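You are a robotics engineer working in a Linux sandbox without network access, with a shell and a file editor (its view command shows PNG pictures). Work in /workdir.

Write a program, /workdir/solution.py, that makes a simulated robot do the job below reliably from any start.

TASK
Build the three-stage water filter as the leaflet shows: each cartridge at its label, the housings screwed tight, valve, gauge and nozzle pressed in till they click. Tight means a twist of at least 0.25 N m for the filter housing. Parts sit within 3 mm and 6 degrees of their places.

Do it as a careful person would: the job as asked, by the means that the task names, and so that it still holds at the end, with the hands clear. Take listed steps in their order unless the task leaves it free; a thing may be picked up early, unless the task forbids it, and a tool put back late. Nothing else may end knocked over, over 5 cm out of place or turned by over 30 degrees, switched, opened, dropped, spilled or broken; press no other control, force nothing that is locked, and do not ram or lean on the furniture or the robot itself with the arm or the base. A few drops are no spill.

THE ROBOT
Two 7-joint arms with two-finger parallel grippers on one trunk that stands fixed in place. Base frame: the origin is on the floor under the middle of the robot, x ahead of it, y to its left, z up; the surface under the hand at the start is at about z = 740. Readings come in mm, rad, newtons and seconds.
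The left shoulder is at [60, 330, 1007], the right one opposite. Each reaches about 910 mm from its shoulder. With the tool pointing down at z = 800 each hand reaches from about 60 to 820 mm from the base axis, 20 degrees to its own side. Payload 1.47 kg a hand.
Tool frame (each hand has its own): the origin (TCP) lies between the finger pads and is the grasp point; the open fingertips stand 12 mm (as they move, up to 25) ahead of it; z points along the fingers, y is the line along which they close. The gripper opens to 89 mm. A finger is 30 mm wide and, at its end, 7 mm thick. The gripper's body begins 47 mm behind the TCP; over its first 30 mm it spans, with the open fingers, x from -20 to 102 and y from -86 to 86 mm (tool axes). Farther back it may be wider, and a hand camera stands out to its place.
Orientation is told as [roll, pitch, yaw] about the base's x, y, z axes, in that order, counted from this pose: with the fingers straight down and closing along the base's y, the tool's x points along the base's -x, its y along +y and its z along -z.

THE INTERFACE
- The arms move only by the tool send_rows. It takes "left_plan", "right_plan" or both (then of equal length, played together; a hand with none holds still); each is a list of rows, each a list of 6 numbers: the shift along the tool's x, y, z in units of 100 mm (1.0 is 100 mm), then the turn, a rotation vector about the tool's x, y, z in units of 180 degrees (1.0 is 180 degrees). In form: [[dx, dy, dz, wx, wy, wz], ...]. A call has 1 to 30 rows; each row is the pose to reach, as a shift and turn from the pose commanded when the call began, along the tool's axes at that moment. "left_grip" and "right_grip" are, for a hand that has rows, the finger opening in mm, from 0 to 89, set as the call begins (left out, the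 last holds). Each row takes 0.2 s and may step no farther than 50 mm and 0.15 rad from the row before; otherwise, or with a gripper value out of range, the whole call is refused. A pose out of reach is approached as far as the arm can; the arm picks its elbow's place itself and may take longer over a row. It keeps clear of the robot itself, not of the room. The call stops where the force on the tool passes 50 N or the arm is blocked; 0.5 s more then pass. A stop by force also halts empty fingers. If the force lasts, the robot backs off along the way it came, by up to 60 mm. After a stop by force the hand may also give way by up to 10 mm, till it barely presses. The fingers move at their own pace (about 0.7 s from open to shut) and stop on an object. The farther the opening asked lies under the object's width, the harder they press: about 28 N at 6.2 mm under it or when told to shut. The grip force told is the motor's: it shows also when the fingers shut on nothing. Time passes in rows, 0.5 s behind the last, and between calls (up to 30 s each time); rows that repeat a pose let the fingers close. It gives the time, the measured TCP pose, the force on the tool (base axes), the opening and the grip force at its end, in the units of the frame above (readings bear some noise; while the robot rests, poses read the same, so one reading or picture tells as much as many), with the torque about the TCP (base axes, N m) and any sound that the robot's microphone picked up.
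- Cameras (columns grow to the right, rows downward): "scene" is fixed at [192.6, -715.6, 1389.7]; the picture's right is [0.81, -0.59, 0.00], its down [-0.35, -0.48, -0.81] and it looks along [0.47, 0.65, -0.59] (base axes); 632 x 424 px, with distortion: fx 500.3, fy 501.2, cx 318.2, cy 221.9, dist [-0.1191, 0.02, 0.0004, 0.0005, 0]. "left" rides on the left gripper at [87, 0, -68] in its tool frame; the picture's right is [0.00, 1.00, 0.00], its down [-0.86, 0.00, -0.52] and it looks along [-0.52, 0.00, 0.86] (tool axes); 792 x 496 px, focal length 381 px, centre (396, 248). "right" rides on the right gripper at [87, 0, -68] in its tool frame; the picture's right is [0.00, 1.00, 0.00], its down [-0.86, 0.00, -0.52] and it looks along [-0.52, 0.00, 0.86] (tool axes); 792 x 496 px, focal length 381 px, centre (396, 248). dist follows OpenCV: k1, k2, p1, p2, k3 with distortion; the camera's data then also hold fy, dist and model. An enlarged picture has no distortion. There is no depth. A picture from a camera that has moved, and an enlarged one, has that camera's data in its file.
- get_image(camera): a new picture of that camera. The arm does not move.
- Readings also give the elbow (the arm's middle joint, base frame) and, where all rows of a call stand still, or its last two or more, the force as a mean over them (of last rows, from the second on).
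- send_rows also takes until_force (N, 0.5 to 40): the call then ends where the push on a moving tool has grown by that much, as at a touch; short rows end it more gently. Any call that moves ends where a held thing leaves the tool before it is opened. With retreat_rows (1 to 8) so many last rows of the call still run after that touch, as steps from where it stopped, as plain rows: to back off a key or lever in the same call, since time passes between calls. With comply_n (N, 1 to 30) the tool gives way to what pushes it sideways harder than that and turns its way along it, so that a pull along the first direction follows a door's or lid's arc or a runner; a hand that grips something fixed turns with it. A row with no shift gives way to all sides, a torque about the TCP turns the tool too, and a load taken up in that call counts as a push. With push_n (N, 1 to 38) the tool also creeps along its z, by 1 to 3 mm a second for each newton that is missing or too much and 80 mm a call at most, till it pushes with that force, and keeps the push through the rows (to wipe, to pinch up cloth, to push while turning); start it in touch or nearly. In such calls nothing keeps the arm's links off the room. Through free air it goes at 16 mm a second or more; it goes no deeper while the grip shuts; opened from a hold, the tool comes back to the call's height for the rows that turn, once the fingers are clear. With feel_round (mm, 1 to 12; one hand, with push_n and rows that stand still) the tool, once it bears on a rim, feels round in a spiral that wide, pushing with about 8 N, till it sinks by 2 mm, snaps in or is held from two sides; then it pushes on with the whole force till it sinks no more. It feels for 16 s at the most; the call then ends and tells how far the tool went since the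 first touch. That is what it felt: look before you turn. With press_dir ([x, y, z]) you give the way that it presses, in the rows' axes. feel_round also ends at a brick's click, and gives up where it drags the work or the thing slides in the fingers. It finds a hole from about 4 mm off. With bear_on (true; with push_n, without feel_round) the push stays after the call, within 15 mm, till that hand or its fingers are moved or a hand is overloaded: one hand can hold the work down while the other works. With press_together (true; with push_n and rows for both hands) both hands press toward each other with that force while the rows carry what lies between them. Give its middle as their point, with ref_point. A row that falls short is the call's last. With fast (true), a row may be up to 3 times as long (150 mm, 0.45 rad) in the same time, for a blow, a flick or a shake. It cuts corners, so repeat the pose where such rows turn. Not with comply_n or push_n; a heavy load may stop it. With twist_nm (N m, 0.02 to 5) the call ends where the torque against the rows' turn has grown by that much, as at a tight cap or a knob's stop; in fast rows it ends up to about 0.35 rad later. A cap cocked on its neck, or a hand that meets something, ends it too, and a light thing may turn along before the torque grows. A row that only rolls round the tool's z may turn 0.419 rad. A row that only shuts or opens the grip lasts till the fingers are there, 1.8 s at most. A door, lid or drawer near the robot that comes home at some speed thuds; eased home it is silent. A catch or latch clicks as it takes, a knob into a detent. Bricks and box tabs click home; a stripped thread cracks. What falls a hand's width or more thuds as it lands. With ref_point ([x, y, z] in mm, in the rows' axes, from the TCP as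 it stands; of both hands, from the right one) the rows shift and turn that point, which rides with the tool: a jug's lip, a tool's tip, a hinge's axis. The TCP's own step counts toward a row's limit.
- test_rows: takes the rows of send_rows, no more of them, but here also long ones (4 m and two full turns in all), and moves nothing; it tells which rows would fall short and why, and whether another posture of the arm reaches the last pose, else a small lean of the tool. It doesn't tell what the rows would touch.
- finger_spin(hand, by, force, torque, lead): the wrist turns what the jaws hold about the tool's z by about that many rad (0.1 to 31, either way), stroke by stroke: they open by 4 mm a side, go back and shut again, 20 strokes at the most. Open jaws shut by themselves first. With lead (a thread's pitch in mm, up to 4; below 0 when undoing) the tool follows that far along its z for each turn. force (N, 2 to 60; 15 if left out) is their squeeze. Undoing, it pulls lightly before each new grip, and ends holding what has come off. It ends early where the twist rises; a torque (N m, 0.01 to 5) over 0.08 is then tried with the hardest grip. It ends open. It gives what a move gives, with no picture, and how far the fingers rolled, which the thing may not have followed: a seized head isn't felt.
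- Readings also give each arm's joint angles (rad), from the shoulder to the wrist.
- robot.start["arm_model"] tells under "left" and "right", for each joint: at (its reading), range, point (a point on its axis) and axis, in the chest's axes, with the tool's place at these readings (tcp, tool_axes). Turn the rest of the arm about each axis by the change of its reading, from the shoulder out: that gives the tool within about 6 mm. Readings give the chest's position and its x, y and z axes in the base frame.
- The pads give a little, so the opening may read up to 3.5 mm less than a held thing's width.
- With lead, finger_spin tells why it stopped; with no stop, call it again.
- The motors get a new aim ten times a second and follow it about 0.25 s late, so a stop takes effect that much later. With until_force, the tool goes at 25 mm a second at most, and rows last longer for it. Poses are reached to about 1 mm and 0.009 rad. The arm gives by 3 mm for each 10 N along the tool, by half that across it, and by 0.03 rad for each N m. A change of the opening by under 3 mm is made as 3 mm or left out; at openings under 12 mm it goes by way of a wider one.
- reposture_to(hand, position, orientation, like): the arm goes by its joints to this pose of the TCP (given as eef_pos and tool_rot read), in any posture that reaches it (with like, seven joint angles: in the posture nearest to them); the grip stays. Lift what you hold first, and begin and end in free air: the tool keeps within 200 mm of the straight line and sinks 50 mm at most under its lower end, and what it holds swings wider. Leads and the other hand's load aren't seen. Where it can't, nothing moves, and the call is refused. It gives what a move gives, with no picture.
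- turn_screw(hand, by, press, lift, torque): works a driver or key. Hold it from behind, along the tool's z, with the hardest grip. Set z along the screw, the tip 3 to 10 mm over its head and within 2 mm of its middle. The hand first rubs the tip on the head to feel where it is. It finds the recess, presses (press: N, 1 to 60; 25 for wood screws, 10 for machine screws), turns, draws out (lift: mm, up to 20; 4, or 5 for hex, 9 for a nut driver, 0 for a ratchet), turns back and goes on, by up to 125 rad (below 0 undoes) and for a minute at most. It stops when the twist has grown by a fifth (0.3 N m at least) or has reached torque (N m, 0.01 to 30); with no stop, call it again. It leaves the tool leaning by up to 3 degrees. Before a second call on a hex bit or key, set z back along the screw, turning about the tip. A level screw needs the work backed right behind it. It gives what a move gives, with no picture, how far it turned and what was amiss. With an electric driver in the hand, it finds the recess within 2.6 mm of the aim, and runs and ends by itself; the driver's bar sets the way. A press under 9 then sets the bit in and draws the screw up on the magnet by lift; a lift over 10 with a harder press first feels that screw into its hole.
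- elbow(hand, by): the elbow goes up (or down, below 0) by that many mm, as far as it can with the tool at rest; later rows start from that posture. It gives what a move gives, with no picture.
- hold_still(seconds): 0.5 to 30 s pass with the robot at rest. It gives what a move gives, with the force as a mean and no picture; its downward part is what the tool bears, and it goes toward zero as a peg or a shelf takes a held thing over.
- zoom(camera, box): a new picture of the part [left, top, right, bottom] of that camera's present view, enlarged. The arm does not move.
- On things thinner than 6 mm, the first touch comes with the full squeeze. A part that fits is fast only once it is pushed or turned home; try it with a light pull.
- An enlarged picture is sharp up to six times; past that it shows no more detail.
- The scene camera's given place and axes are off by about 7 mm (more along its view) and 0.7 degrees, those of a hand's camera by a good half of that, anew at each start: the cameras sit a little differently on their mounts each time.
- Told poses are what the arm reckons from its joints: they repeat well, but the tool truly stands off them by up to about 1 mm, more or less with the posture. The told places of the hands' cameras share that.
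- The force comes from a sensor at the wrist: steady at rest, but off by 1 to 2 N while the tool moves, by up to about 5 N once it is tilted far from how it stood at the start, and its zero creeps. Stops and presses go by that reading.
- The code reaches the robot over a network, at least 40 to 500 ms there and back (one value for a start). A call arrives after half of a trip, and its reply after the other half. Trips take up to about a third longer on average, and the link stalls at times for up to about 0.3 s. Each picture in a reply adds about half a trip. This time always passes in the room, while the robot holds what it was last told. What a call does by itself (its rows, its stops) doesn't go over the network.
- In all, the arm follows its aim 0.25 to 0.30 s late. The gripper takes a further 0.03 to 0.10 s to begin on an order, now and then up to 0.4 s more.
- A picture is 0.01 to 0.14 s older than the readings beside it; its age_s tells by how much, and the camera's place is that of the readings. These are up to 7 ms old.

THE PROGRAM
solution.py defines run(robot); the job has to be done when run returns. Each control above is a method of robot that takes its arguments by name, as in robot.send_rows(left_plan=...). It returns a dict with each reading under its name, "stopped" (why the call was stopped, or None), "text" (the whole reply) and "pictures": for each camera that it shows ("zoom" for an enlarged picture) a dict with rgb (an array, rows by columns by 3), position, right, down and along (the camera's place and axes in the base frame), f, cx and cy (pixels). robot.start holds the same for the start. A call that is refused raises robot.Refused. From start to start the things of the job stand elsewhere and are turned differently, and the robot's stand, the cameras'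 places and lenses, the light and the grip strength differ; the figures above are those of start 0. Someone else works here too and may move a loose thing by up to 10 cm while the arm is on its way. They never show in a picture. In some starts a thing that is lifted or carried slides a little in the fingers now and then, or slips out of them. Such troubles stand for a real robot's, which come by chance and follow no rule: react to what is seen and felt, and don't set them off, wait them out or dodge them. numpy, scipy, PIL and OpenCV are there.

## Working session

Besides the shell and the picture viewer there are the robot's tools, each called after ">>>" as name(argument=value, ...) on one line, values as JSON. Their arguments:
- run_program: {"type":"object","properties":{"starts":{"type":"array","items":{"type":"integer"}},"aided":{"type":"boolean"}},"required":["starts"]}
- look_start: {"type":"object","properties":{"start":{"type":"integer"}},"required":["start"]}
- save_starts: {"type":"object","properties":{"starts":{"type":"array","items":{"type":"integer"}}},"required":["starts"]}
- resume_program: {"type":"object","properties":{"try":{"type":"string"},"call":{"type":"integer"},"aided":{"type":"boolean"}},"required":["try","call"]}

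Start 0 reads:
time: 0.0
left_eef_pos: [511.6, 98.9, 1029.7]
left_tool_rot: [0.0, 0.0, 0.0]
left_wrist_force: [0.0, 0.0, 0.0]
left_ft_torque: [0.0, 0.0, 0.0]
left_grip_width: 88.9
left_grip_force: 0.1
left_joint angles: [0.094, 0.105, 0.401, 1.745, -0.042, 1.3, -2.637]
left_elbow: [136.1, 301.9, 1293.0]
right_eef_pos: [411.0, -211.7, 1063.5]
right_tool_rot: [-0.002, 0.0, 0.0]
right_wrist_force: [0.0, 0.0, 0.0]
right_ft_torque: [0.0, 0.0, 0.0]
right_grip_width: 88.9
right_grip_force: 0.0
right_joint angles: [1.381, -0.588, -0.794, 2.108, -0.41, 1.478, -2.424]
right_elbow: [72.0, -467.0, 1270.9]
chest position: [0.1, 0.0, 1007.0]
chest axes: [[1.0, -0.0002, 0.0], [0.0002, 1.0, 0.0], [0.0, 0.0, 1.0]]
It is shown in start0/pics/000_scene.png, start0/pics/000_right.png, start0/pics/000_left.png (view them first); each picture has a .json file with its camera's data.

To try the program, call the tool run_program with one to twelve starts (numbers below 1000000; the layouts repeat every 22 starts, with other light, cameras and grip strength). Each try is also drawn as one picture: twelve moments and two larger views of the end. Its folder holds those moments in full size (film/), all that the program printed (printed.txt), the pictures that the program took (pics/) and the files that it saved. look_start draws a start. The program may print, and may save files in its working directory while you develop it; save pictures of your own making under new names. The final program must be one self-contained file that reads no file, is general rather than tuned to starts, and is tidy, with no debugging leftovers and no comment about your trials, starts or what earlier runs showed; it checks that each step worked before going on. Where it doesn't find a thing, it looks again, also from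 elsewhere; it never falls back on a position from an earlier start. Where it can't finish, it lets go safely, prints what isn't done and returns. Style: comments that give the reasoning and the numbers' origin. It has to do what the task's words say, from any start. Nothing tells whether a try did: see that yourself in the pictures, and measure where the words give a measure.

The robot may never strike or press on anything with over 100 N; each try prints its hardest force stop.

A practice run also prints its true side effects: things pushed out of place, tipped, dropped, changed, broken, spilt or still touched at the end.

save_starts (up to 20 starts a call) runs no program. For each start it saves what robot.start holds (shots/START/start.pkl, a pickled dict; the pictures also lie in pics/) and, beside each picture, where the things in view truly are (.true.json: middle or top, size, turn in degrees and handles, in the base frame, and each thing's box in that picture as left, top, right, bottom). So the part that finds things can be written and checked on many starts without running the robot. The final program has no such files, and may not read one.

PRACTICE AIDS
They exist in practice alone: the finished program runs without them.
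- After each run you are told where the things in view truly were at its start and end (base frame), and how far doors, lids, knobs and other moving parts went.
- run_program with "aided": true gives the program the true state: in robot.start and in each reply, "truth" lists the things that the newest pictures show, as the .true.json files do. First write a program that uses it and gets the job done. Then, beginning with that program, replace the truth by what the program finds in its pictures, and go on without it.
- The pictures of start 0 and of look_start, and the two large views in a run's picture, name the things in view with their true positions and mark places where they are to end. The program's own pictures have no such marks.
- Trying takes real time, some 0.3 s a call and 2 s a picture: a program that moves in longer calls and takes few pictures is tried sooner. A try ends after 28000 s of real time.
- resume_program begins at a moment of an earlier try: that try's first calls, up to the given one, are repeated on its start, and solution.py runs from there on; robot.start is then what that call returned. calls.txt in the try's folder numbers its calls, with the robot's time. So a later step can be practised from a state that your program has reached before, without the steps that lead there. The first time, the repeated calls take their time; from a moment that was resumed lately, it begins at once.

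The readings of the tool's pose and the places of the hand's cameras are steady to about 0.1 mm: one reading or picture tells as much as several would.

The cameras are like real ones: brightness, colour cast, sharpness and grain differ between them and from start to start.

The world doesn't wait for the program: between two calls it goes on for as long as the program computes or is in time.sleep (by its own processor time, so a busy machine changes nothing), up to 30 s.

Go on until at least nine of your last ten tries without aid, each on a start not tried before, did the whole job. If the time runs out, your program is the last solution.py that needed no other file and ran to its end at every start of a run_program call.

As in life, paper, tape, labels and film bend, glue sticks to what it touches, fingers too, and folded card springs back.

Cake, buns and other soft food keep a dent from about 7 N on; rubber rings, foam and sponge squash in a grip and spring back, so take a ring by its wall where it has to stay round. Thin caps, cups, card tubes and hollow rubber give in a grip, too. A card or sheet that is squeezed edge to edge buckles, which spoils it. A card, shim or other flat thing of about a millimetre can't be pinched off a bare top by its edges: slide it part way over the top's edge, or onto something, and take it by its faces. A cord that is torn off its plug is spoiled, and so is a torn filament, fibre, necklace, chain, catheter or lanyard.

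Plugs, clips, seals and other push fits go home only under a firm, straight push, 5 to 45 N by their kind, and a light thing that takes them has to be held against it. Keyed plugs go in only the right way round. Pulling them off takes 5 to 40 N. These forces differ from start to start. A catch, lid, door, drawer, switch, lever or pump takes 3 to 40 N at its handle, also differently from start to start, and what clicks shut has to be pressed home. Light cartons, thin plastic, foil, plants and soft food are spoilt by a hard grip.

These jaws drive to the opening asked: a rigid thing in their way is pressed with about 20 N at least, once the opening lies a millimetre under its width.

```bash
cd /workdir; ls -laR . | head -50; cat start0/pics/*.json; nproc; free -g; python3 -c "import cv2, numpy, scipy; print(cv2.__version__, numpy.__version__, scipy.__version__)"; pip list 2>/dev/null
```

```text
.:
total 16
drwxr-xr-x  4 agent agent 4096 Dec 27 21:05 .
drwxr-xr-x 22 root  root  4096 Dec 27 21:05 ..
drwxr-xr-x  2 agent agent 4096 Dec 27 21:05 pics
drwxr-xr-x  3 agent agent 4096 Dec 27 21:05 start0

./pics:
total 8
drwxr-xr-x 2 agent agent 4096 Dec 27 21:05 .
drwxr-xr-x 4 agent agent 4096 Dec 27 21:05 ..

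./start0:
total 12
drwxr-xr-x 3 agent agent 4096 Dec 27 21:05 .
drwxr-xr-x 4 agent agent 4096 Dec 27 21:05 ..
drwxr-xr-x 2 agent agent 4096 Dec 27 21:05 pics

./start0/pics:
total 1512
drwxr-xr-x 2 agent agent   4096 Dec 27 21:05 .
drwxr-xr-x 3 agent agent   4096 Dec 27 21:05 ..
-rw-r--r-- 1 agent agent    192 Jan  1  1970 000_left.json
-rw-r--r-- 1 agent agent 570319 Jan  1  1970 000_left.png
-rw-r--r-- 1 agent agent    196 Jan  1  1970 000_right.json
-rw-r--r-- 1 agent agent 553440 Jan  1  1970 000_right.png
-rw-r--r-- 1 agent agent    271 Jan  1  1970 000_scene.json
-rw-r--r-- 1 agent agent 394483 Jan  1  1970 000_scene.png
{"position": [425.0, 98.7, 1097.3], "right": [0.0001, 1.0, 0.0007], "down": [0.8555, -0.0004, 0.5179], "along": [0.5179, 0.0006, -0.8555], "f": 381.2, "cx": 396.0, "cy": 248.0, "age_s": 0.032}{"position": [325.3, -211.3, 1131.4], "right": [0.0011, 1.0, -0.0012], "down": [0.8558, -0.0003, 0.5173], "along": [0.5173, -0.0016, -0.8558], "f": 381.2, "cx": 396.0, "cy": 248.0, "age_s": 0.038}{"position": [192.6, -715.6, 1389.7], "right": [0.8095, -0.5871, 0.0], "down": [-0.3467, -0.478, -0.807], "along": [0.4738, 0.6533, -0.5905], "f": 500.3, "cx": 318.2, "cy": 221.9, "fy": 501.2, "dist": [-0.1191, 0.02, 0.0004, 0.0005, 0], "model": "radial", "age_s": 0.059}2
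               total        used        free      shared  buff/cache   available
Mem:               3           0           3           0           0           3
Swap:              0           0           0
4.12.0 2.3.5 1.16.1
```

View /workdir/start0/pics/000_scene.png

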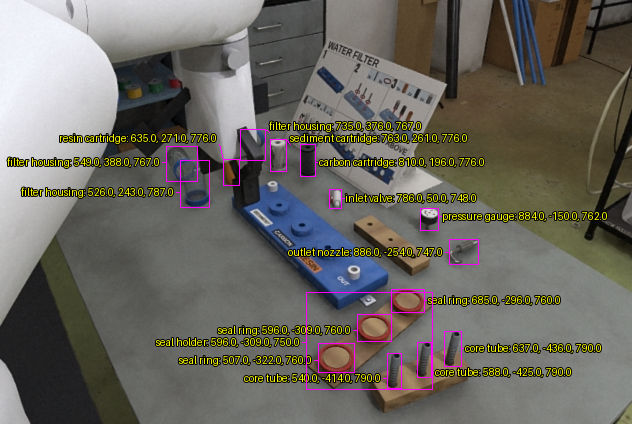

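View /workdir/start0/pics/000_right.png

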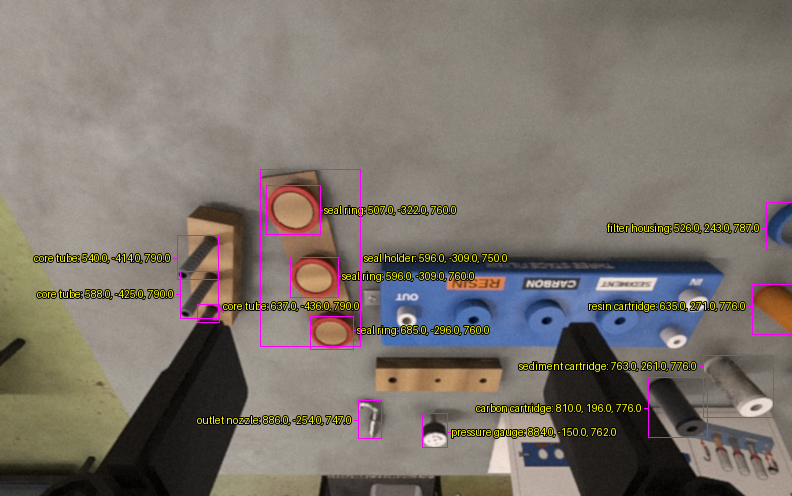

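View /workdir/start0/pics/000_left.png

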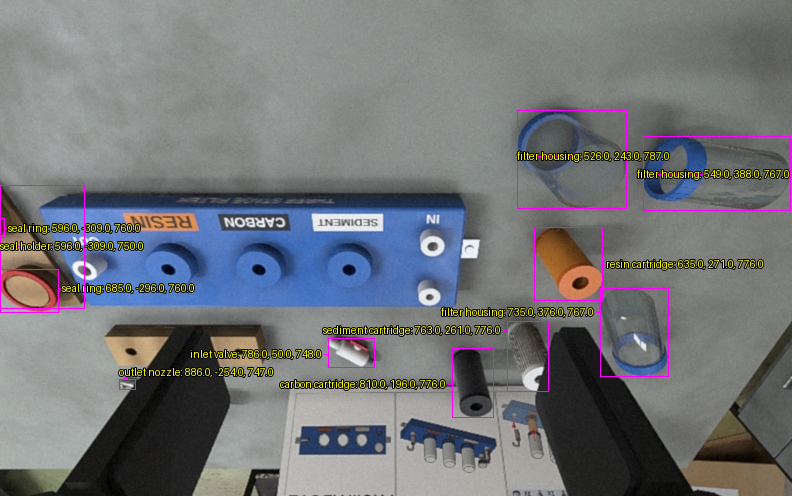

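>>> save_starts(starts=[0,1,2,3,4,5,6,7,8,9,10,11,12,13,14,15,16,17,18,19])

```text
shots/0: start.pkl, pics/000_scene.true.json, pics/000_right.true.json, pics/000_left.true.json
shots/1: start.pkl, pics/000_scene.true.json, pics/000_right.true.json, pics/000_left.true.json
shots/2: start.pkl, pics/000_scene.true.json, pics/000_right.true.json, pics/000_left.true.json
shots/3: start.pkl, pics/000_scene.true.json, pics/000_right.true.json, pics/000_left.true.json
shots/4: start.pkl, pics/000_scene.true.json, pics/000_right.true.json, pics/000_left.true.json
shots/5: start.pkl, pics/000_scene.true.json, pics/000_right.true.json, pics/000_left.true.json
shots/6: start.pkl, pics/000_scene.true.json, pics/000_right.true.json, pics/000_left.true.json
shots/7: start.pkl, pics/000_scene.true.json, pics/000_right.true.json, pics/000_left.true.json
shots/8: start.pkl, pics/000_scene.true.json, pics/000_right.true.json, pics/000_left.true.json
shots/9: start.pkl, pics/000_scene.true.json, pics/000_right.true.json, pics/000_left.true.json
shots/10: start.pkl, pics/000_scene.true.json, pics/000_right.true.json, pics/000_left.true.json
shots/11: start.pkl, pics/000_scene.true.json, pics/000_right.true.json, pics/000_left.true.json
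shots/12: start.pkl, pics/000_scene.true.json, pics/000_right.true.json, pics/000_left.true.json
shots/13: start.pkl, pics/000_scene.true.json, pics/000_right.true.json, pics/000_left.true.json
shots/14: start.pkl, pics/000_scene.true.json, pics/000_right.true.json, pics/000_left.true.json
shots/15: start.pkl, pics/000_scene.true.json, pics/000_right.true.json, pics/000_left.true.json
shots/16: start.pkl, pics/000_scene.true.json, pics/000_right.true.json, pics/000_left.true.json
shots/17: start.pkl, pics/000_scene.true.json, pics/000_right.true.json, pics/000_left.true.json
shots/18: start.pkl, pics/000_scene.true.json, pics/000_right.true.json, pics/000_left.true.json
shots/19: start.pkl, pics/000_scene.true.json, pics/000_right.true.json, pics/000_left.true.json
```

>>> save_starts(starts=[20,21])

```text
shots/20: start.pkl, pics/000_scene.true.json, pics/000_right.true.json, pics/000_left.true.json
shots/21: start.pkl, pics/000_scene.true.json, pics/000_right.true.json, pics/000_left.true.json
```

```bash
cd /workdir; ls -R shots/0; cat shots/0/pics/000_scene.true.json; echo; cat shots/0/pics/000_left.true.json; python3 -c "
import pickle
d=pickle.load(open('shots/0/start.pkl','rb'))
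for k,v in d.items():
    if k=='pictures':
        for c,p in v.items(): print(c,{a:(b if a!='rgb' else b.shape) for a,b in p.items()})
    else: print(k,':',v)
"
```

```text
shots/0:
pics
start.pkl

shots/0/pics:
000_left.json
000_left.png
000_left.true.json
000_right.json
000_right.png
000_right.true.json
000_scene.json
000_scene.png
000_scene.true.json
{"time_s": 0.0, "things": [{"name": "seal ring", "centre": [507.0, -322.0, 760.0], "size": [56.0, 56.0, 4.0], "yaw": -82.0, "tilt": 0, "foot_top_z": [758.0, 762.0], "box": [318, 343, 354, 372]}, {"name": "core tube", "centre": [540.0, -414.0, 790.0], "size": [13.0, 13.0, 88.0], "yaw": -103.0, "tilt": 0, "foot_top_z": [746.0, 834.0], "box": [387, 353, 401, 388]}, {"name": "sediment cartridge", "centre": [763.0, 261.0, 776.0], "size": [38.0, 38.0, 72.0], "yaw": -169.0, "tilt": 0, "foot_top_z": [740.0, 812.0], "box": [270, 139, 286, 171]}, {"name": "seal ring", "centre": [596.0, -309.0, 760.0], "size": [56.0, 56.0, 4.0], "yaw": -82.0, "tilt": 0, "foot_top_z": [758.0, 762.0], "box": [357, 314, 391, 341]}, {"name": "core tube", "centre": [588.0, -425.0, 790.0], "size": [13.0, 13.0, 88.0], "yaw": -103.0, "tilt": 0, "foot_top_z": [746.0, 834.0], "box": [417, 342, 431, 377]}, {"name": "carbon cartridge", "centre": [810.0, 196.0, 776.0], "size": [38.0, 38.0, 72.0], "yaw": -28.0, "tilt": 0, "foot_top_z": [740.0, 812.0], "box": [300, 144, 315, 176]}, {"name": "seal ring", "centre": [685.0, -296.0, 760.0], "size": [56.0, 56.0, 4.0], "yaw": -82.0, "tilt": 0, "foot_top_z": [758.0, 762.0], "box": [391, 289, 424, 312]}, {"name": "core tube", "centre": [637.0, -436.0, 790.0], "size": [13.0, 13.0, 88.0], "yaw": -103.0, "tilt": 0, "foot_top_z": [746.0, 834.0], "box": [444, 331, 461, 366]}, {"name": "resin cartridge", "centre": [635.0, 271.0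, 776.0], "size": [38.0, 38.0, 72.0], "yaw": -55.0, "tilt": 0, "foot_top_z": [740.0, 812.0], "box": [223, 159, 239, 185]}, {"name": "filter housing", "centre": [549.0, 388.0, 767.0], "size": [54.0, 54.0, 94.0], "yaw": 31.0, "tilt": 90, "foot_top_z": [740.0, 794.0], "box": [166, 146, 197, 181]}, {"name": "filter housing", "centre": [526.0, 243.0, 787.0], "size": [54.0, 54.0, 94.0], "yaw": -114.0, "tilt": 0, "foot_top_z": [740.0, 834.0], "box": [180, 160, 209, 207]}, {"name": "filter housing", "centre": [735.0, 376.0, 767.0], "size": [54.0, 54.0, 94.0], "yaw": 156.0, "tilt": 90, "foot_top_z": [740.0, 794.0], "box": [240, 129, 265, 160]}, {"name": "inlet valve", "centre": [786.0, 50.0, 748.0], "size": [19.0, 26.0, 64.0], "yaw": 143.0, "tilt": 90, "foot_top_z": [736.0, 761.0], "box": [329, 189, 341, 208]}, {"name": "pressure gauge", "centre": [884.0, -150.0, 762.0], "size": [38.0, 38.0, 44.0], "yaw": -117.0, "tilt": 0, "foot_top_z": [740.0, 784.0], "box": [420, 208, 438, 230]}, {"name": "outlet nozzle", "centre": [886.0, -254.0, 747.0], "size": [39.0, 19.0, 81.0], "yaw": -96.0, "tilt": 90, "foot_top_z": [734.0, 761.0], "box": [449, 239, 478, 264]}, {"name": "seal holder", "centre": [596.0, -309.0, 750.0], "size": [60.0, 250.0, 21.0], "yaw": -82.0, "tilt": 0, "foot_top_z": [740.0, 761.0], "box": [306, 292, 432, 389]}]}
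{"time_s": 0.0, "things": [{"name": "seal ring", "centre": [507.0, -322.0, 760.0], "size": [56.0, 56.0, 4.0], "yaw": -82.0, "tilt": 0, "foot_top_z": [758.0, 762.0]}, {"name": "core tube", "centre": [540.0, -414.0, 790.0], "size": [13.0, 13.0, 88.0], "yaw": -103.0, "tilt": 0, "foot_top_z": [746.0, 834.0]}, {"name": "sediment cartridge", "centre": [763.0, 261.0, 776.0], "size": [38.0, 38.0, 72.0], "yaw": -169.0, "tilt": 0, "foot_top_z": [740.0, 812.0], "box": [507, 321, 548, 391]}, {"name": "seal ring", "centre": [596.0, -309.0, 760.0], "size": [56.0, 56.0, 4.0], "yaw": -82.0, "tilt": 0, "foot_top_z": [758.0, 762.0], "box": [0, 218, 4, 237]}, {"name": "core tube", "centre": [588.0, -425.0, 790.0], "size": [13.0, 13.0, 88.0], "yaw": -103.0, "tilt": 0, "foot_top_z": [746.0, 834.0]}, {"name": "carbon cartridge", "centre": [810.0, 196.0, 776.0], "size": [38.0, 38.0, 72.0], "yaw": -28.0, "tilt": 0, "foot_top_z": [740.0, 812.0], "box": [452, 348, 493, 417]}, {"name": "seal ring", "centre": [685.0, -296.0, 760.0], "size": [56.0, 56.0, 4.0], "yaw": -82.0, "tilt": 0, "foot_top_z": [758.0, 762.0], "box": [0, 269, 58, 312]}, {"name": "core tube", "centre": [637.0, -436.0, 790.0], "size": [13.0, 13.0, 88.0], "yaw": -103.0, "tilt": 0, "foot_top_z": [746.0, 834.0]}, {"name": "resin cartridge", "centre": [635.0, 271.0, 776.0], "size": [38.0, 38.0, 72.0], "yaw": -55.0, "tilt": 0, "foot_top_z": [740.0, 812.0], "box": [534, 227, 602, 300]}, {"name": "filter housing", "centre": [549.0, 388.0, 767.0], "size": [54.0, 54.0, 94.0], "yaw": 31.0, "tilt": 90, "foot_top_z": [740.0, 794.0], "box": [643, 136, 790, 210]}, {"name": "filter housing", "centre": [526.0, 243.0, 787.0], "size": [54.0, 54.0, 94.0], "yaw": -114.0, "tilt": 0, "foot_top_z": [740.0, 834.0], "box": [517, 110, 626, 208]}, {"name":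 "filter housing", "centre": [735.0, 376.0, 767.0], "size": [54.0, 54.0, 94.0], "yaw": 156.0, "tilt": 90, "foot_top_z": [740.0, 794.0], "box": [600, 288, 668, 376]}, {"name": "inlet valve", "centre": [786.0, 50.0, 748.0], "size": [19.0, 26.0, 64.0], "yaw": 143.0, "tilt": 90, "foot_top_z": [736.0, 761.0], "box": [328, 338, 374, 367]}, {"name": "pressure gauge", "centre": [884.0, -150.0, 762.0], "size": [38.0, 38.0, 44.0], "yaw": -117.0, "tilt": 0, "foot_top_z": [740.0, 784.0]}, {"name": "outlet nozzle", "centre": [886.0, -254.0, 747.0], "size": [39.0, 19.0, 81.0], "yaw": -96.0, "tilt": 90, "foot_top_z": [734.0, 761.0], "box": [119, 379, 135, 389]}, {"name": "seal holder", "centre": [596.0, -309.0, 750.0], "size": [60.0, 250.0, 21.0], "yaw": -82.0, "tilt": 0, "foot_top_z": [740.0, 761.0], "box": [0, 185, 84, 308]}]}stopped : None
text : time: 0.0
left_eef_pos: [511.6, 98.9, 1029.7]
left_tool_rot: [0.0, 0.0, 0.0]
left_wrist_force: [0.0, 0.0, 0.0]
left_ft_torque: [0.0, 0.0, 0.0]
left_grip_width: 88.9
left_grip_force: 0.1
left_joint angles: [0.094, 0.105, 0.401, 1.745, -0.042, 1.3, -2.637]
left_elbow: [136.1, 301.9, 1293.0]
right_eef_pos: [411.0, -211.7, 1063.5]
right_tool_rot: [-0.002, 0.0, 0.0]
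right_wrist_force: [0.0, 0.0, 0.0]
right_ft_torque: [0.0, 0.0, 0.0]
right_grip_width: 88.9
right_grip_force: 0.0
right_joint angles: [1.381, -0.588, -0.794, 2.108, -0.41, 1.478, -2.424]
right_elbow: [72.0, -467.0, 1270.9]
chest position: [0.1, 0.0, 1007.0]
chest axes: [[1.0, -0.0002, 0.0], [0.0002, 1.0, 0.0], [0.0, 0.0, 1.0]]
time : 0.0
left_eef_pos : [511.6, 98.9, 1029.7]
left_tool_rot : [0.0, 0.0, 0.0]
left_wrist_force : [0.0, 0.0, 0.0]
left_ft_torque : [0.0, 0.0, 0.0]
left_grip_width : 88.9
left_grip_force : 0.1
left_joint angles : [0.094, 0.105, 0.401, 1.745, -0.042, 1.3, -2.637]
left_elbow : [136.1, 301.9, 1293.0]
right_eef_pos : [411.0, -211.7, 1063.5]
right_tool_rot : [-0.002, 0.0, 0.0]
right_wrist_force : [0.0, 0.0, 0.0]
right_ft_torque : [0.0, 0.0, 0.0]
right_grip_width : 88.9
right_grip_force : 0.0
right_joint angles : [1.381, -0.588, -0.794, 2.108, -0.41, 1.478, -2.424]
right_elbow : [72.0, -467.0, 1270.9]
chest position : [0.1, 0.0, 1007.0]
chest axes : [[1.0, -0.0002, 0.0], [0.0002, 1.0, 0.0], [0.0, 0.0, 1.0]]
scene {'position': array([ 192.6, -715.6, 1389.7]), 'right': array([ 0.8095, -0.5871,  0.    ]), 'down': array([-0.3467, -0.478 , -0.807 ]), 'along': array([ 0.4738,  0.6533, -0.5905]), 'f': 500.3, 'cx': 318.2, 'cy': 221.9, 'fy': 501.2, 'dist': array([-0.1191,  0.02  ,  0.0004,  0.0005,  0.    ]), 'model': 'radial', 'age_s': 0.059, 'rgb': (424, 632, 3)}
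right {'position': array([ 325.3, -211.3, 1131.4]), 'right': array([ 0.0011,  1.    , -0.0012]), 'down': array([ 8.558e-01, -3.000e-04,  5.173e-01]), 'along': array([ 0.5173, -0.0016, -0.8558]), 'f': 381.2, 'cx': 396.0, 'cy': 248.0, 'age_s': 0.038, 'rgb': (496, 792, 3)}
left {'position': array([ 425. ,   98.7, 1097.3]), 'right': array([1.e-04, 1.e+00, 7.e-04]), 'down': array([ 8.555e-01, -4.000e-04,  5.179e-01]), 'along': array([ 5.179e-01,  6.000e-04, -8.555e-01]), 'f': 381.2, 'cx': 396.0, 'cy': 248.0, 'age_s': 0.032, 'rgb': (496, 792, 3)}
arm_model : {'left': {'at': [0.09372, 0.10385, 0.40108, 1.74585, -0.04259, 1.30044, -2.63667], 'range': [[-3.05433, 3.05433], [-2.02458, 2.05949], [-3.05433, 3.05433], [-0.05236, 3.15905], [-3.05433, 3.05433], [-1.65806, 3.10669], [-3.05433, 3.05433]], 'point': [[60.0, 330.0, 0.0], [60.0, 330.0, 0.0], [90.2, 327.2, 291.4], [136.2, 302.3, 286.4], [444.9, 135.7, 269.5], [444.9, 135.7, 269.5], [511.4, 99.0, 172.5]], 'axis': [[0.0, 0.0, -1.0], [0.0935, 0.9956, 0.0], [-0.1032, 0.0097, -0.9946], [0.4728, 0.8803, -0.0405], [-0.8438, 0.4655, 0.2672], [0.4831, 0.8755, 0.0005], [-0.0001, -0.0005, 1.0]], 'slides': [False, False, False, False, False, False, False], 'tcp': [511.4, 99.1, 22.7], 'tool_axes': [[-1.0, -0.0007, -0.0001], [-0.0007, 1.0, 0.0005], [0.0001, 0.0005, -1.0]]}, 'right': {'at': [1.38056, -0.58818, -0.7943, 2.10888, -0.40963, 1.47917, -2.42374], 'range': [[-3.05433, 3.05433], [-2.02458, 2.05949], [-3.05433, 3.05433], [-0.05236, 3.15905], [-3.05433, 3.05433], [-1.65806, 3.10669], [-3.05433, 3.05433]], 'point': [[60.0, -330.0, 0.0], [60.0, -330.0, 0.0], [29.3, -489.6, 243.8], [71.8, -466.7, 264.2], [353.9, -261.2, 303.3], [353.9, -261.2, 303.3], [411.2, -211.4, 206.2]], 'axis': [[0.0, 0.0, 1.0], [-0.982, 0.1891, 0.0], [-0.1049, -0.5448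, 0.832], [-0.5758, 0.7154, 0.3958], [0.75, 0.6549, -0.0925], [-0.6578, 0.7532, -0.0009], [-0.0002, -0.0013, -1.0]], 'slides': [False, False, False, False, False, False, False], 'tcp': [411.1, -211.6, 56.4], 'tool_axes': [[-1.0, 0.0, 0.0002], [0.0, 1.0, -0.0013], [-0.0002, -0.0013, -1.0]]}}
```

```bash
cd /workdir; cat > /tmp/a.py <<'E'
import json,pickle
for s in range(22):
    t=json.load(open(f'shots/{s}/pics/000_scene.true.json'))['things']
    d=pickle.load(open(f'shots/{s}/start.pkl','rb'))
    print('---',s,d['left_eef_pos'],d['right_eef_pos'],d['left_tool_rot'],d['right_tool_rot'],d['scene']['position'],d['chest position'], d['left']['f'], d['right']['f'])
    for x in sorted(t,key=lambda x:x['name']):
        print('  ',x['name'],x['centre'],x['yaw'],x['tilt'],x['size'], {k:v for k,v in x.items() if k not in ('name','centre','yaw','tilt','size','foot_top_z','box')} or '')
E
python3 /tmp/a.py | head -230
```

```text
Traceback (most recent call last):
  File "/tmp/a.py", line 5, in <module>
    print('---',s,d['left_eef_pos'],d['right_eef_pos'],d['left_tool_rot'],d['right_tool_rot'],d['scene']['position'],d['chest position'], d['left']['f'], d['right']['f'])
                                                                                              ~^^^^^^^^^
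KeyError: 'scene'
```

```bash
cd /workdir; mkdir -p v; cat > /tmp/m.py <<'E'
import cv2,numpy as np
for g in range(4):
    ims=[]
    for s in range(g*6,g*6+6):
        im=cv2.imread(f'shots/{min(s,21)}/pics/000_scene.png'); cv2.putText(im,str(s),(5,25),0,1,(0,0,255),2); ims.append(im)
    cv2.imwrite(f'v/sc{g}.png',np.vstack([np.hstack(ims[:3]),np.hstack(ims[3:])]))
E
python3 /tmp/m.py
```

```text
(no output)
```

View /workdir/v/sc0.png

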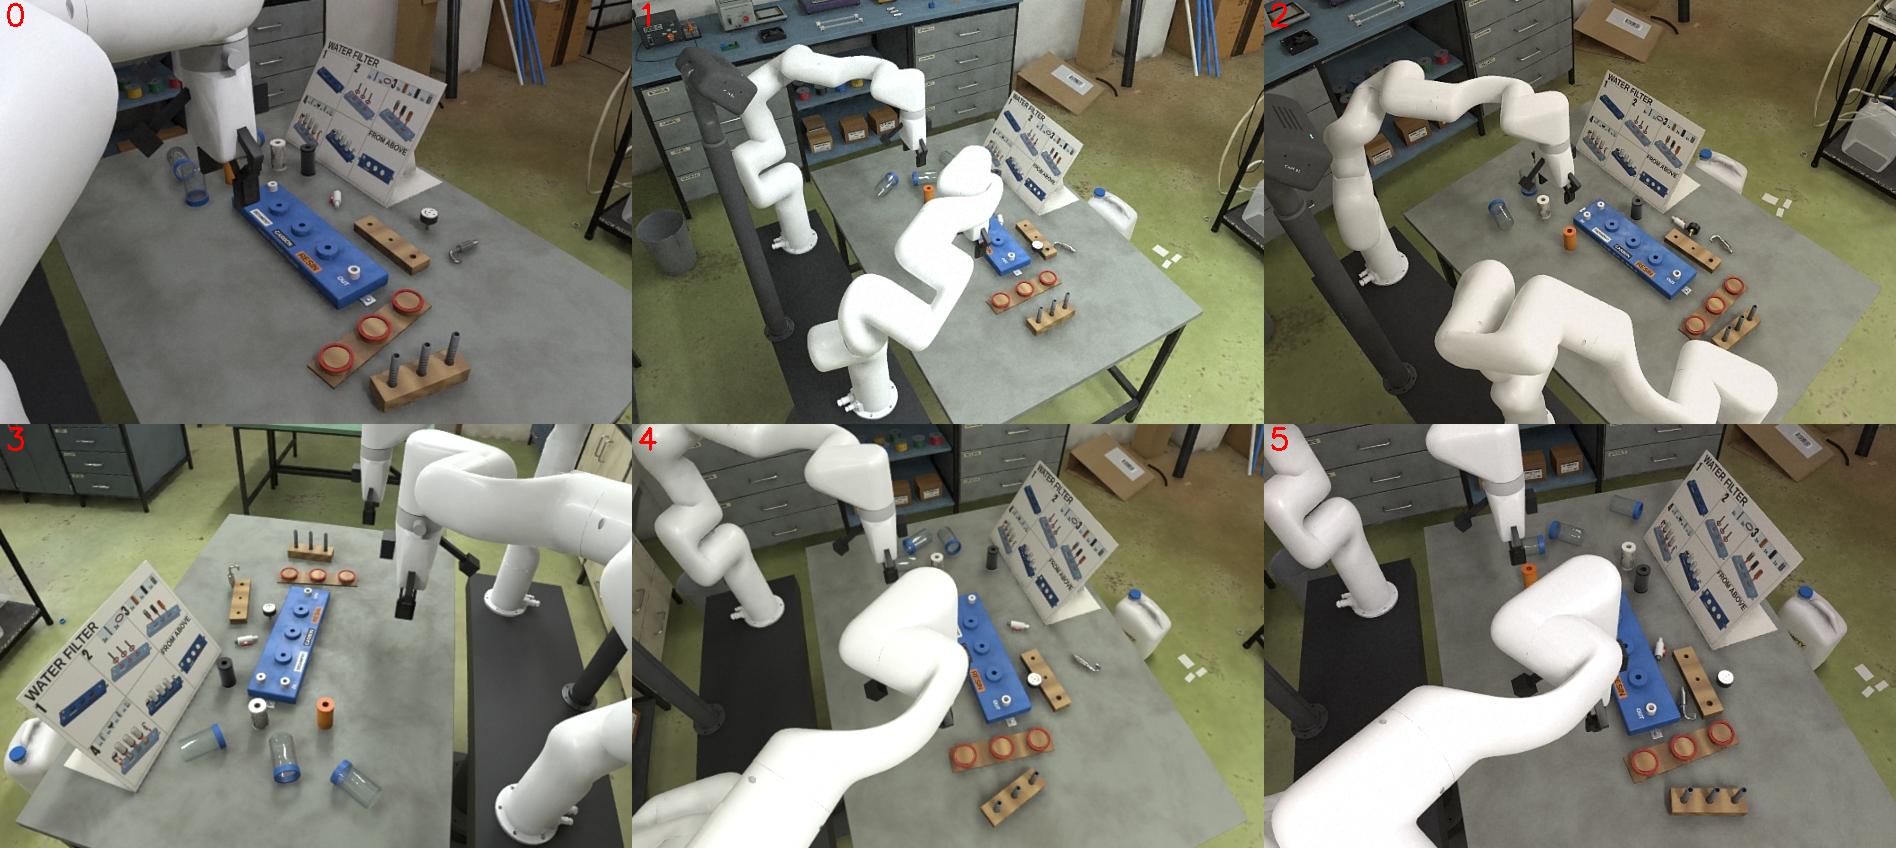

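```bash
cd /workdir; cat > /tmp/a.py <<'E'
import json,pickle,collections
by=collections.defaultdict(list)
for s in range(22):
    t=json.load(open(f'shots/{s}/pics/000_scene.true.json'))['things']
    d=pickle.load(open(f'shots/{s}/start.pkl','rb'))
    p=d['pictures']
    print('---',s,d['left_eef_pos'],d['right_eef_pos'],d['left_tool_rot'],d['right_tool_rot'],p['scene']['position'],d['chest position'], p['left']['f'], p['right']['f'],len(t))
    for x in t:
        by[x['name']].append((s,[int(c) for c in x['centre']],int(x['yaw']),x['tilt'], {k:v for k,v in x.items() if k not in ('name','centre','yaw','tilt','size','foot_top_z','box')} or ''))
for k,v in by.items():
    print(k)
    if k in('seal ring','core tube'): v=v[::3]
    print('; '.join(f"{a[0]}:{a[1][0]},{a[1][1]},{a[1][2]} y{a[2]} t{a[3]}{a[4]}" for a in v))
E
python3 /tmp/a.py
```

```text
--- 0 [511.6, 98.9, 1029.7] [411.0, -211.7, 1063.5] [0.0, 0.0, 0.0] [-0.002, 0.0, 0.0] [ 192.6 -715.6 1389.7] [0.1, 0.0, 1007.0] 381.2 381.2 16
--- 1 [455.6, 217.0, 1041.1] [416.2, -202.2, 1045.0] [-0.002, -0.002, 0.0] [0.0, -0.002, -0.002] [ -110.6 -1041.7  2029.3] [0.0, -0.1, 1006.8] 381.2 381.2 16
--- 2 [463.2, -3.9, 1042.2] [244.2, -685.4, 1022.1] [0.0, 0.0, 0.002] [0.0, 0.0, 0.0] [-137.8 -733.6 2015.7] [0.0, 0.1, 1006.9] 381.2 381.2 15
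--- 3 [371.8, 123.2, 1077.4] [485.6, -287.2, 1010.1] [0.0, 0.0, 0.0] [0.0, 0.004, 0.0] [ 386.9  726.4 1563. ] [0.2, -0.1, 1007.2] 381.2 381.2 16
--- 4 [446.4, 122.4, 999.7] [451.7, -260.1, 1028.3] [0.0, 0.0, 0.0] [0.0, 0.0, -0.002] [ 395.6 -560.8 1621.8] [-0.3, 0.0, 1006.9] 381.2 381.2 16
--- 5 [438.8, 148.4, 994.2] [477.6, -256.3, 1015.9] [0.0, 0.0, 0.002] [0.002, 0.0, -0.003] [ 380.  -591.1 1659.5] [-0.2, -0.1, 1007.2] 381.2 381.2 16
--- 6 [390.7, 25.5, 1070.1] [385.6, -339.6, 1102.8] [0.0, -0.002, 0.0] [-0.002, 0.0, -0.004] [ -327.2 -1584.3  2258.7] [0.0, -0.1, 1007.1] 381.2 381.2 16
--- 7 [459.0, 60.9, 1013.1] [442.2, -487.6, 1077.9] [0.0, 0.0, 0.0] [0.0, 0.0, -0.002] [ 480.6  615.3 1550. ] [0.1, -0.1, 1007.2] 381.2 381.2 16
--- 8 [432.1, 477.4, 1052.4] [422.3, -434.9, 1074.8] [0.0, -0.002, 0.002] [0.0, 0.0, 0.001] [1127.4  997.9 1742.5] [0.2, 0.1, 1007.0] 381.2 381.2 16
--- 9 [444.9, 128.4, 1038.0] [411.9, -210.7, 1061.1] [0.0, 0.0, 0.0] [0.0, 0.0, -0.002] [ 475.8  866.6 1391.3] [0.1, 0.0, 1007.0] 381.2 381.2 16
--- 10 [451.9, 99.2, 995.3] [391.7, -247.7, 1100.2] [0.002, 0.0, 0.0] [0.0, -0.002, 0.0] [-209.9  860.4 2217.4] [-0.1, -0.1, 1007.2] 381.2 381.2 16
--- 11 [379.7, 95.3, 1071.4] [416.6, -330.2, 1078.1] [0.0, 0.0, 0.0] [0.0, -0.002, 0.0] [ 174.1  989.4 1591.4] [-0.1, 0.1, 1006.9] 381.2 381.2 16
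--- 12 [421.4, 190.8, 1052.4] [433.9, -160.7, 1023.6] [0.0, 0.0, -0.002] [0.0, 0.002, -0.002] [ 429.2  920.2 1418.1] [0.1, 0.0, 1007.1] 381.2 381.2 16
--- 13 [432.5, 165.6, 1030.9] [412.9, -208.6, 1023.3] [0.0, 0.0, 0.0] [0.0, 0.0, 0.0] [ 345.  -513.4 1573.9] [-0.1, 0.1, 1007.0] 381.2 381.2 16
--- 14 [432.2, 166.2, 1047.0] [409.7, -215.5, 1066.7] [0.0, 0.0, 0.0] [0.0, 0.0, 0.0] [ 206.   860.9 1430.1] [-0.1, 0.1, 1007.0] 381.2 381.2 16
--- 15 [389.8, 37.9, 1080.7] [444.1, -362.2, 1030.7] [0.0, 0.0, 0.0] [0.0, 0.002, 0.002] [ 202.  -725.3 1924. ] [0.1, -0.1, 1006.9] 381.2 381.2 16
--- 16 [533.3, 84.5, 1044.4] [306.6, -646.0, 1067.2] [0.0, 0.0, 0.0] [0.0, 0.0, 0.002] [ 242.6 -803.2 1662.4] [-0.1, -0.1, 1007.0] 381.2 381.2 15
--- 17 [385.3, 68.5, 1055.0] [377.9, -266.7, 1102.1] [0.0, 0.002, 0.0] [0.0, 0.002, 0.0] [ 470.4  631.4 1622.4] [0.0, 0.0, 1006.9] 381.2 381.2 16
--- 18 [449.1, 111.8, 1015.8] [334.1, -622.0, 1048.7] [0.0, 0.0, -0.002] [0.0, 0.0, 0.0] [ 278.4  529.  1786.4] [0.1, -0.0, 1007.2] 381.2 381.2 16
--- 19 [445.4, 126.1, 1006.7] [398.4, -235.1, 1102.2] [0.0, -0.002, -0.002] [0.0, 0.0, 0.0] [ 456.8  843.1 1410.8] [0.0, -0.0, 1006.8] 381.2 381.2 16
--- 20 [402.3, 228.5, 1074.1] [414.8, -205.3, 1030.4] [0.0, 0.0, 0.0] [0.0, 0.0, -0.002] [  39.1 1137.2 1658.2] [-0.1, 0.1, 1007.1] 381.2 381.2 16
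--- 21 [533.1, 91.0, 1015.7] [565.3, -319.3, 1018.3] [0.006, 0.0, 0.002] [0.0, -0.002, 0.0] [ 324.3  832.5 1419.1] [0.0, 0.1, 1006.9] 381.2 381.2 16
seal ring
0:507,-322,760 y-82 t0; 1:524,-221,760 y-88 t0; 2:562,-432,760 y-90 t0; 3:548,-326,760 y-82 t0; 4:502,-290,760 y-96 t0; 5:590,-299,760 y-86 t0; 6:510,-369,760 y-88 t0; 7:532,-409,760 y-89 t0; 8:797,-77,760 y74 t0; 9:553,-338,760 y-79 t0; 10:557,-302,760 y-98 t0; 11:559,-380,760 y-89 t0; 12:571,-203,760 y-87 t0; 13:530,-218,760 y-83 t0; 14:538,-254,760 y-90 t0; 15:579,-333,760 y-89 t0; 16:570,-299,760 y-91 t0; 17:561,-300,760 y-94 t0; 18:604,-201,760 y-103 t0; 19:570,-320,760 y-90 t0; 20:492,-217,760 y-91 t0; 21:495,-272,760 y-113 t0
core tube
0:540,-414,790 y-103 t0; 1:571,-347,790 y-87 t0; 2:576,-517,790 y-96 t0; 3:638,-432,790 y-89 t0; 4:525,-428,790 y-72 t0; 5:634,-397,790 y-108 t0; 6:685,-469,790 y-122 t0; 7:498,-494,790 y-94 t0; 8:749,104,790 y95 t0; 9:543,-438,790 y-84 t0; 10:495,-453,790 y-67 t0; 11:561,-466,790 y-112 t0; 12:638,-314,790 y-122 t0; 13:523,-326,790 y-98 t0; 14:632,-356,790 y-103 t0; 15:489,-407,790 y-97 t0; 16:558,-411,790 y-120 t0; 17:588,-418,790 y-80 t0; 18:707,-361,790 y-75 t0; 19:476,-402,790 y-110 t0; 20:661,-331,790 y-94 t0; 21:598,-454,790 y-77 t0
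sediment cartridge
0:763,261,776 y-169 t0; 1:705,317,776 y-119 t0; 2:540,161,776 y23 t0; 3:645,237,776 y-176 t0; 4:617,309,776 y-162 t0; 5:748,253,776 y-91 t0; 6:743,202,776 y95 t0; 7:529,112,776 y152 t0; 8:726,-552,776 y112 t0; 9:649,309,776 y40 t0; 10:624,291,776 y37 t0; 11:658,199,776 y28 t0; 12:620,351,776 y-174 t0; 13:706,375,776 y60 t0; 14:726,295,776 y58 t0; 15:612,243,776 y69 t0; 16:698,251,776 y28 t0; 17:434,227,776 y-114 t0; 18:694,343,776 y-8 t0; 19:776,251,776 y173 t0; 20:752,259,776 y-34 t0; 21:712,245,776 y-2 t0
carbon cartridge
0:810,196,776 y-28 t0; 1:811,265,776 y126 t0; 2:748,-48,776 y-9 t0; 3:761,138,776 y53 t0; 4:796,286,776 y15 t0; 5:756,163,776 y64 t0; 6:742,107,776 y166 t0; 7:801,56,776 y50 t0; 8:499,-550,776 y17 t0; 9:747,282,776 y-45 t0; 10:768,238,776 y-62 t0; 11:755,186,776 y-1 t0; 12:765,366,776 y66 t0; 13:745,246,776 y-4 t0; 14:718,229,776 y14 t0; 15:748,189,776 y-26 t0; 16:775,192,776 y85 t0; 17:703,221,776 y-28 t0; 18:767,244,776 y-63 t0; 19:707,311,776 y81 t0; 20:749,354,776 y-75 t0; 21:742,181,776 y-168 t0
resin cartridge
0:635,271,776 y-55 t0; 1:543,298,776 y-57 t0; 2:514,11,776 y-72 t0; 3:501,201,776 y-12 t0; 4:575,231,776 y172 t0; 5:476,248,776 y47 t0; 6:490,117,776 y-117 t0; 7:370,49,776 y-98 t0; 8:841,-512,776 y43 t0; 9:622,238,776 y-111 t0; 10:437,201,776 y-179 t0; 11:575,164,776 y-83 t0; 12:477,353,776 y114 t0; 13:588,289,776 y-78 t0; 14:505,157,776 y58 t0; 15:531,176,776 y-17 t0; 16:466,157,776 y127 t0; 17:467,147,776 y-173 t0; 18:450,204,776 y16 t0; 19:424,158,776 y-135 t0; 20:416,293,776 y-132 t0; 21:558,206,776 y95 t0
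filter housing
0:549,388,767 y31 t90; 0:526,243,787 y-114 t0; 0:735,376,767 y156 t90; 1:435,439,767 y163 t90; 1:586,410,767 y-69 t90; 1:719,457,767 y49 t90; 2:427,234,767 y-159 t90; 2:575,277,787 y-59 t0; 2:693,314,767 y10 t90; 3:405,348,767 y99 t90; 3:565,320,767 y-117 t90; 3:746,331,767 y-11 t90; 4:516,362,767 y-63 t90; 4:593,453,767 y-27 t90; 4:692,425,767 y43 t90; 5:495,377,767 y124 t90; 5:617,397,767 y-92 t90; 5:819,465,767 y86 t90; 6:519,351,767 y32 t90; 6:634,308,767 y38 t90; 6:725,352,767 y-168 t90; 7:433,231,767 y79 t90; 7:602,230,767 y-114 t90; 7:739,240,767 y-12 t90; 8:597,-680,767 y-14 t90; 8:729,-709,767 y-65 t90; 8:575,-807,767 y-117 t90; 9:551,338,767 y-31 t90; 9:701,400,767 y57 t90; 9:794,458,767 y37 t90; 10:385,271,767 y-43 t90; 10:595,461,767 y42 t90; 10:704,389,767 y-58 t90; 11:594,320,767 y34 t90; 11:725,400,767 y-23 t90; 11:752,299,787 y-68 t0; 12:410,467,767 y66 t90; 12:583,492,767 y6 t90; 12:779,490,767 y-64 t90; 13:564,441,767 y160 t90; 13:672,485,767 y-154 t90; 13:768,504,767 y50 t90; 14:372,428,767 y121 t90; 14:636,464,767 y161 t90; 14:768,417,767 y131 t90; 15:445,272,767 y-76 t90; 15:608,360,767 y90 t90; 15:754,279,767 y-144 t90; 16:520,338,767 y129 t90; 16:520,458,767 y-44 t90; 16:665,363,767 y176 t90; 17:541,351,767 y126 t90; 17:652,350,767 y-35 t90; 17:750,355,787 y-90 t0; 18:446,369,767 y74 t90; 18:638,448,767 y29 t90; 18:749,481,767 y95 t90; 19:503,420,767 y91 t90; 19:629,442,767 y18 t90; 19:763,434,767 y54 t90; 20:605,591,767 y-168 t90; 20:654,428,767 y-52 t90; 20:728,539,767 y-168 t90; 21:451,427,767 y177 t90; 21:706,338,767 y37 t90; 21:804,449,767 y112 t90
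inlet valve
0:786,50,748 y143 t90; 1:717,92,748 y155 t90; 2:821,-168,748 y-1 t90; 3:763,0,748 y117 t90; 4:773,24,748 y-120 t90; 5:729,-42,748 y-28 t90; 6:859,-177,748 y28 t90; 7:855,-232,748 y38 t90; 8:352,-304,748 y-98 t90; 9:785,9,748 y-30 t90; 10:803,-75,753 y-93 t90; 11:856,-137,748 y-89 t90; 12:778,125,748 y124 t90; 13:736,39,749 y5 t90; 14:766,78,748 y-82 t90; 15:719,-59,748 y162 t90; 16:757,-24,748 y69 t90; 17:880,-77,748 y-108 t90; 18:724,-40,748 y-17 t90; 19:753,-10,748 y-103 t90; 20:739,147,748 y14 t90; 21:744,1,748 y152 t90
pressure gauge
0:884,-150,762 y-117 t0; 1:743,-99,762 y-7 t0; 2:812,-221,759 y106 t90; 3:728,-104,762 y25 t0; 4:731,-168,762 y79 t0; 5:829,-174,762 y-22 t0; 6:742,-147,762 y-137 t0; 7:728,-214,758 y-109 t90; 8:387,-205,762 y8 t0; 9:871,-108,762 y-159 t0; 10:871,-113,762 y8 t0; 11:820,-207,762 y10 t0; 12:722,-43,762 y17 t0; 13:723,-55,762 y-41 t0; 14:729,-121,762 y-20 t0; 15:727,-216,759 y92 t90; 16:778,-157,770 y-89 t0; 17:724,-152,762 y-14 t0; 18:854,-2,762 y-24 t0; 19:837,-142,762 y156 t0; 20:864,61,762 y163 t0; 21:880,-151,762 y-164 t0
outlet nozzle
0:886,-254,747 y-96 t90; 1:835,-126,747 y-155 t90; 2:842,-312,747 y162 t90; 3:872,-213,789 y-164 t1; 4:904,-148,747 y27 t90; 5:733,-196,747 y-20 t90; 6:690,-318,751 y-125 t93; 7:881,-362,747 y-66 t90; 8:318,-178,747 y172 t90; 9:858,-220,747 y-86 t90; 10:767,-215,747 y93 t90; 11:876,-274,747 y151 t90; 12:848,-121,789 y-70 t0; 13:888,-46,747 y42 t90; 14:904,-99,747 y91 t90; 15:714,-250,747 y77 t90; 16:740,-170,747 y-15 t90; 17:886,-230,747 y-119 t90; 18:777,-120,789 y-90 t0; 19:771,-251,747 y66 t90; 20:735,-95,747 y-20 t90; 21:782,-239,747 y87 t90
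seal holder
0:596,-309,750 y-82 t0; 1:614,-218,750 y-88 t0; 3:637,-313,750 y-82 t0; 4:591,-300,750 y-96 t0; 5:680,-293,750 y-86 t0; 6:600,-365,750 y-88 t0; 9:642,-321,750 y-79 t0; 12:661,-198,750 y-87 t0; 14:628,-254,750 y-90 t0; 17:651,-306,750 y-94 t0; 20:582,-219,750 y-91 t0; 21:578,-308,750 y-113 t0
tube block
7:548,-497,755 y-94 t0; 10:541,-434,755 y-67 t0; 11:608,-485,755 y-112 t0; 13:572,-332,755 y-98 t0; 15:539,-413,755 y-97 t0; 19:523,-420,755 y-110 t0
leaflet
8:347,-551,873 y94 t0
fitting block
18:777,-45,751 y-180 t0
```

>>> look_start(start=3)

```text
time: 0.0
left_eef_pos: [371.8, 123.2, 1077.4]
left_tool_rot: [0.0, 0.0, 0.0]
left_wrist_force: [0.0, 0.0, 0.0]
left_ft_torque: [0.0, 0.0, 0.0]
left_grip_width: 88.7
left_grip_force: 0.1
left_joint angles: [1.063, -0.387, -0.386, 2.075, -0.145, 1.429, -2.417]
left_elbow: [44.9, 397.0, 1296.9]
right_eef_pos: [485.6, -287.2, 1010.1]
right_tool_rot: [0.0, 0.004, 0.0]
right_wrist_force: [0.0, 0.0, 0.0]
right_ft_torque: [0.0, 0.0, 0.0]
right_grip_width: 88.7
right_grip_force: 0.1
right_joint angles: [1.281, -0.356, -1.042, 2.08, -0.321, 1.265, -2.773]
right_elbow: [81.1, -416.9, 1290.9]
chest position: [0.2, -0.1, 1007.2]
chest axes: [[1.0, -0.0002, 0.0], [0.0002, 1.0, 0.0], [0.0, 0.0, 1.0]]
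pictures: runs/003_start3/pics/000_scene.png, runs/003_start3/pics/000_right.png, runs/003_start3/pics/000_left.png
```

```bash
cd /workdir; cat > /tmp/m.py <<'E'
import cv2,numpy as np
L=[6,7,8,12,16,18]
ims=[]
for s in L:
    im=cv2.imread(f'shots/{s}/pics/000_scene.png'); cv2.putText(im,str(s),(5,25),0,1,(0,0,255),2); ims.append(im)
cv2.imwrite(f'v/sc1.png',np.vstack([np.hstack(ims[:3]),np.hstack(ims[3:])]))
ims=[]
for s in [8,16]:
    a=[cv2.imread(f'shots/{s}/pics/000_{c}.png') for c in ('right','left')]
    ims.append(np.hstack(a))
cv2.imwrite('v/h.png',np.vstack(ims))
E
python3 /tmp/m.py
```

```text
(no output)
```

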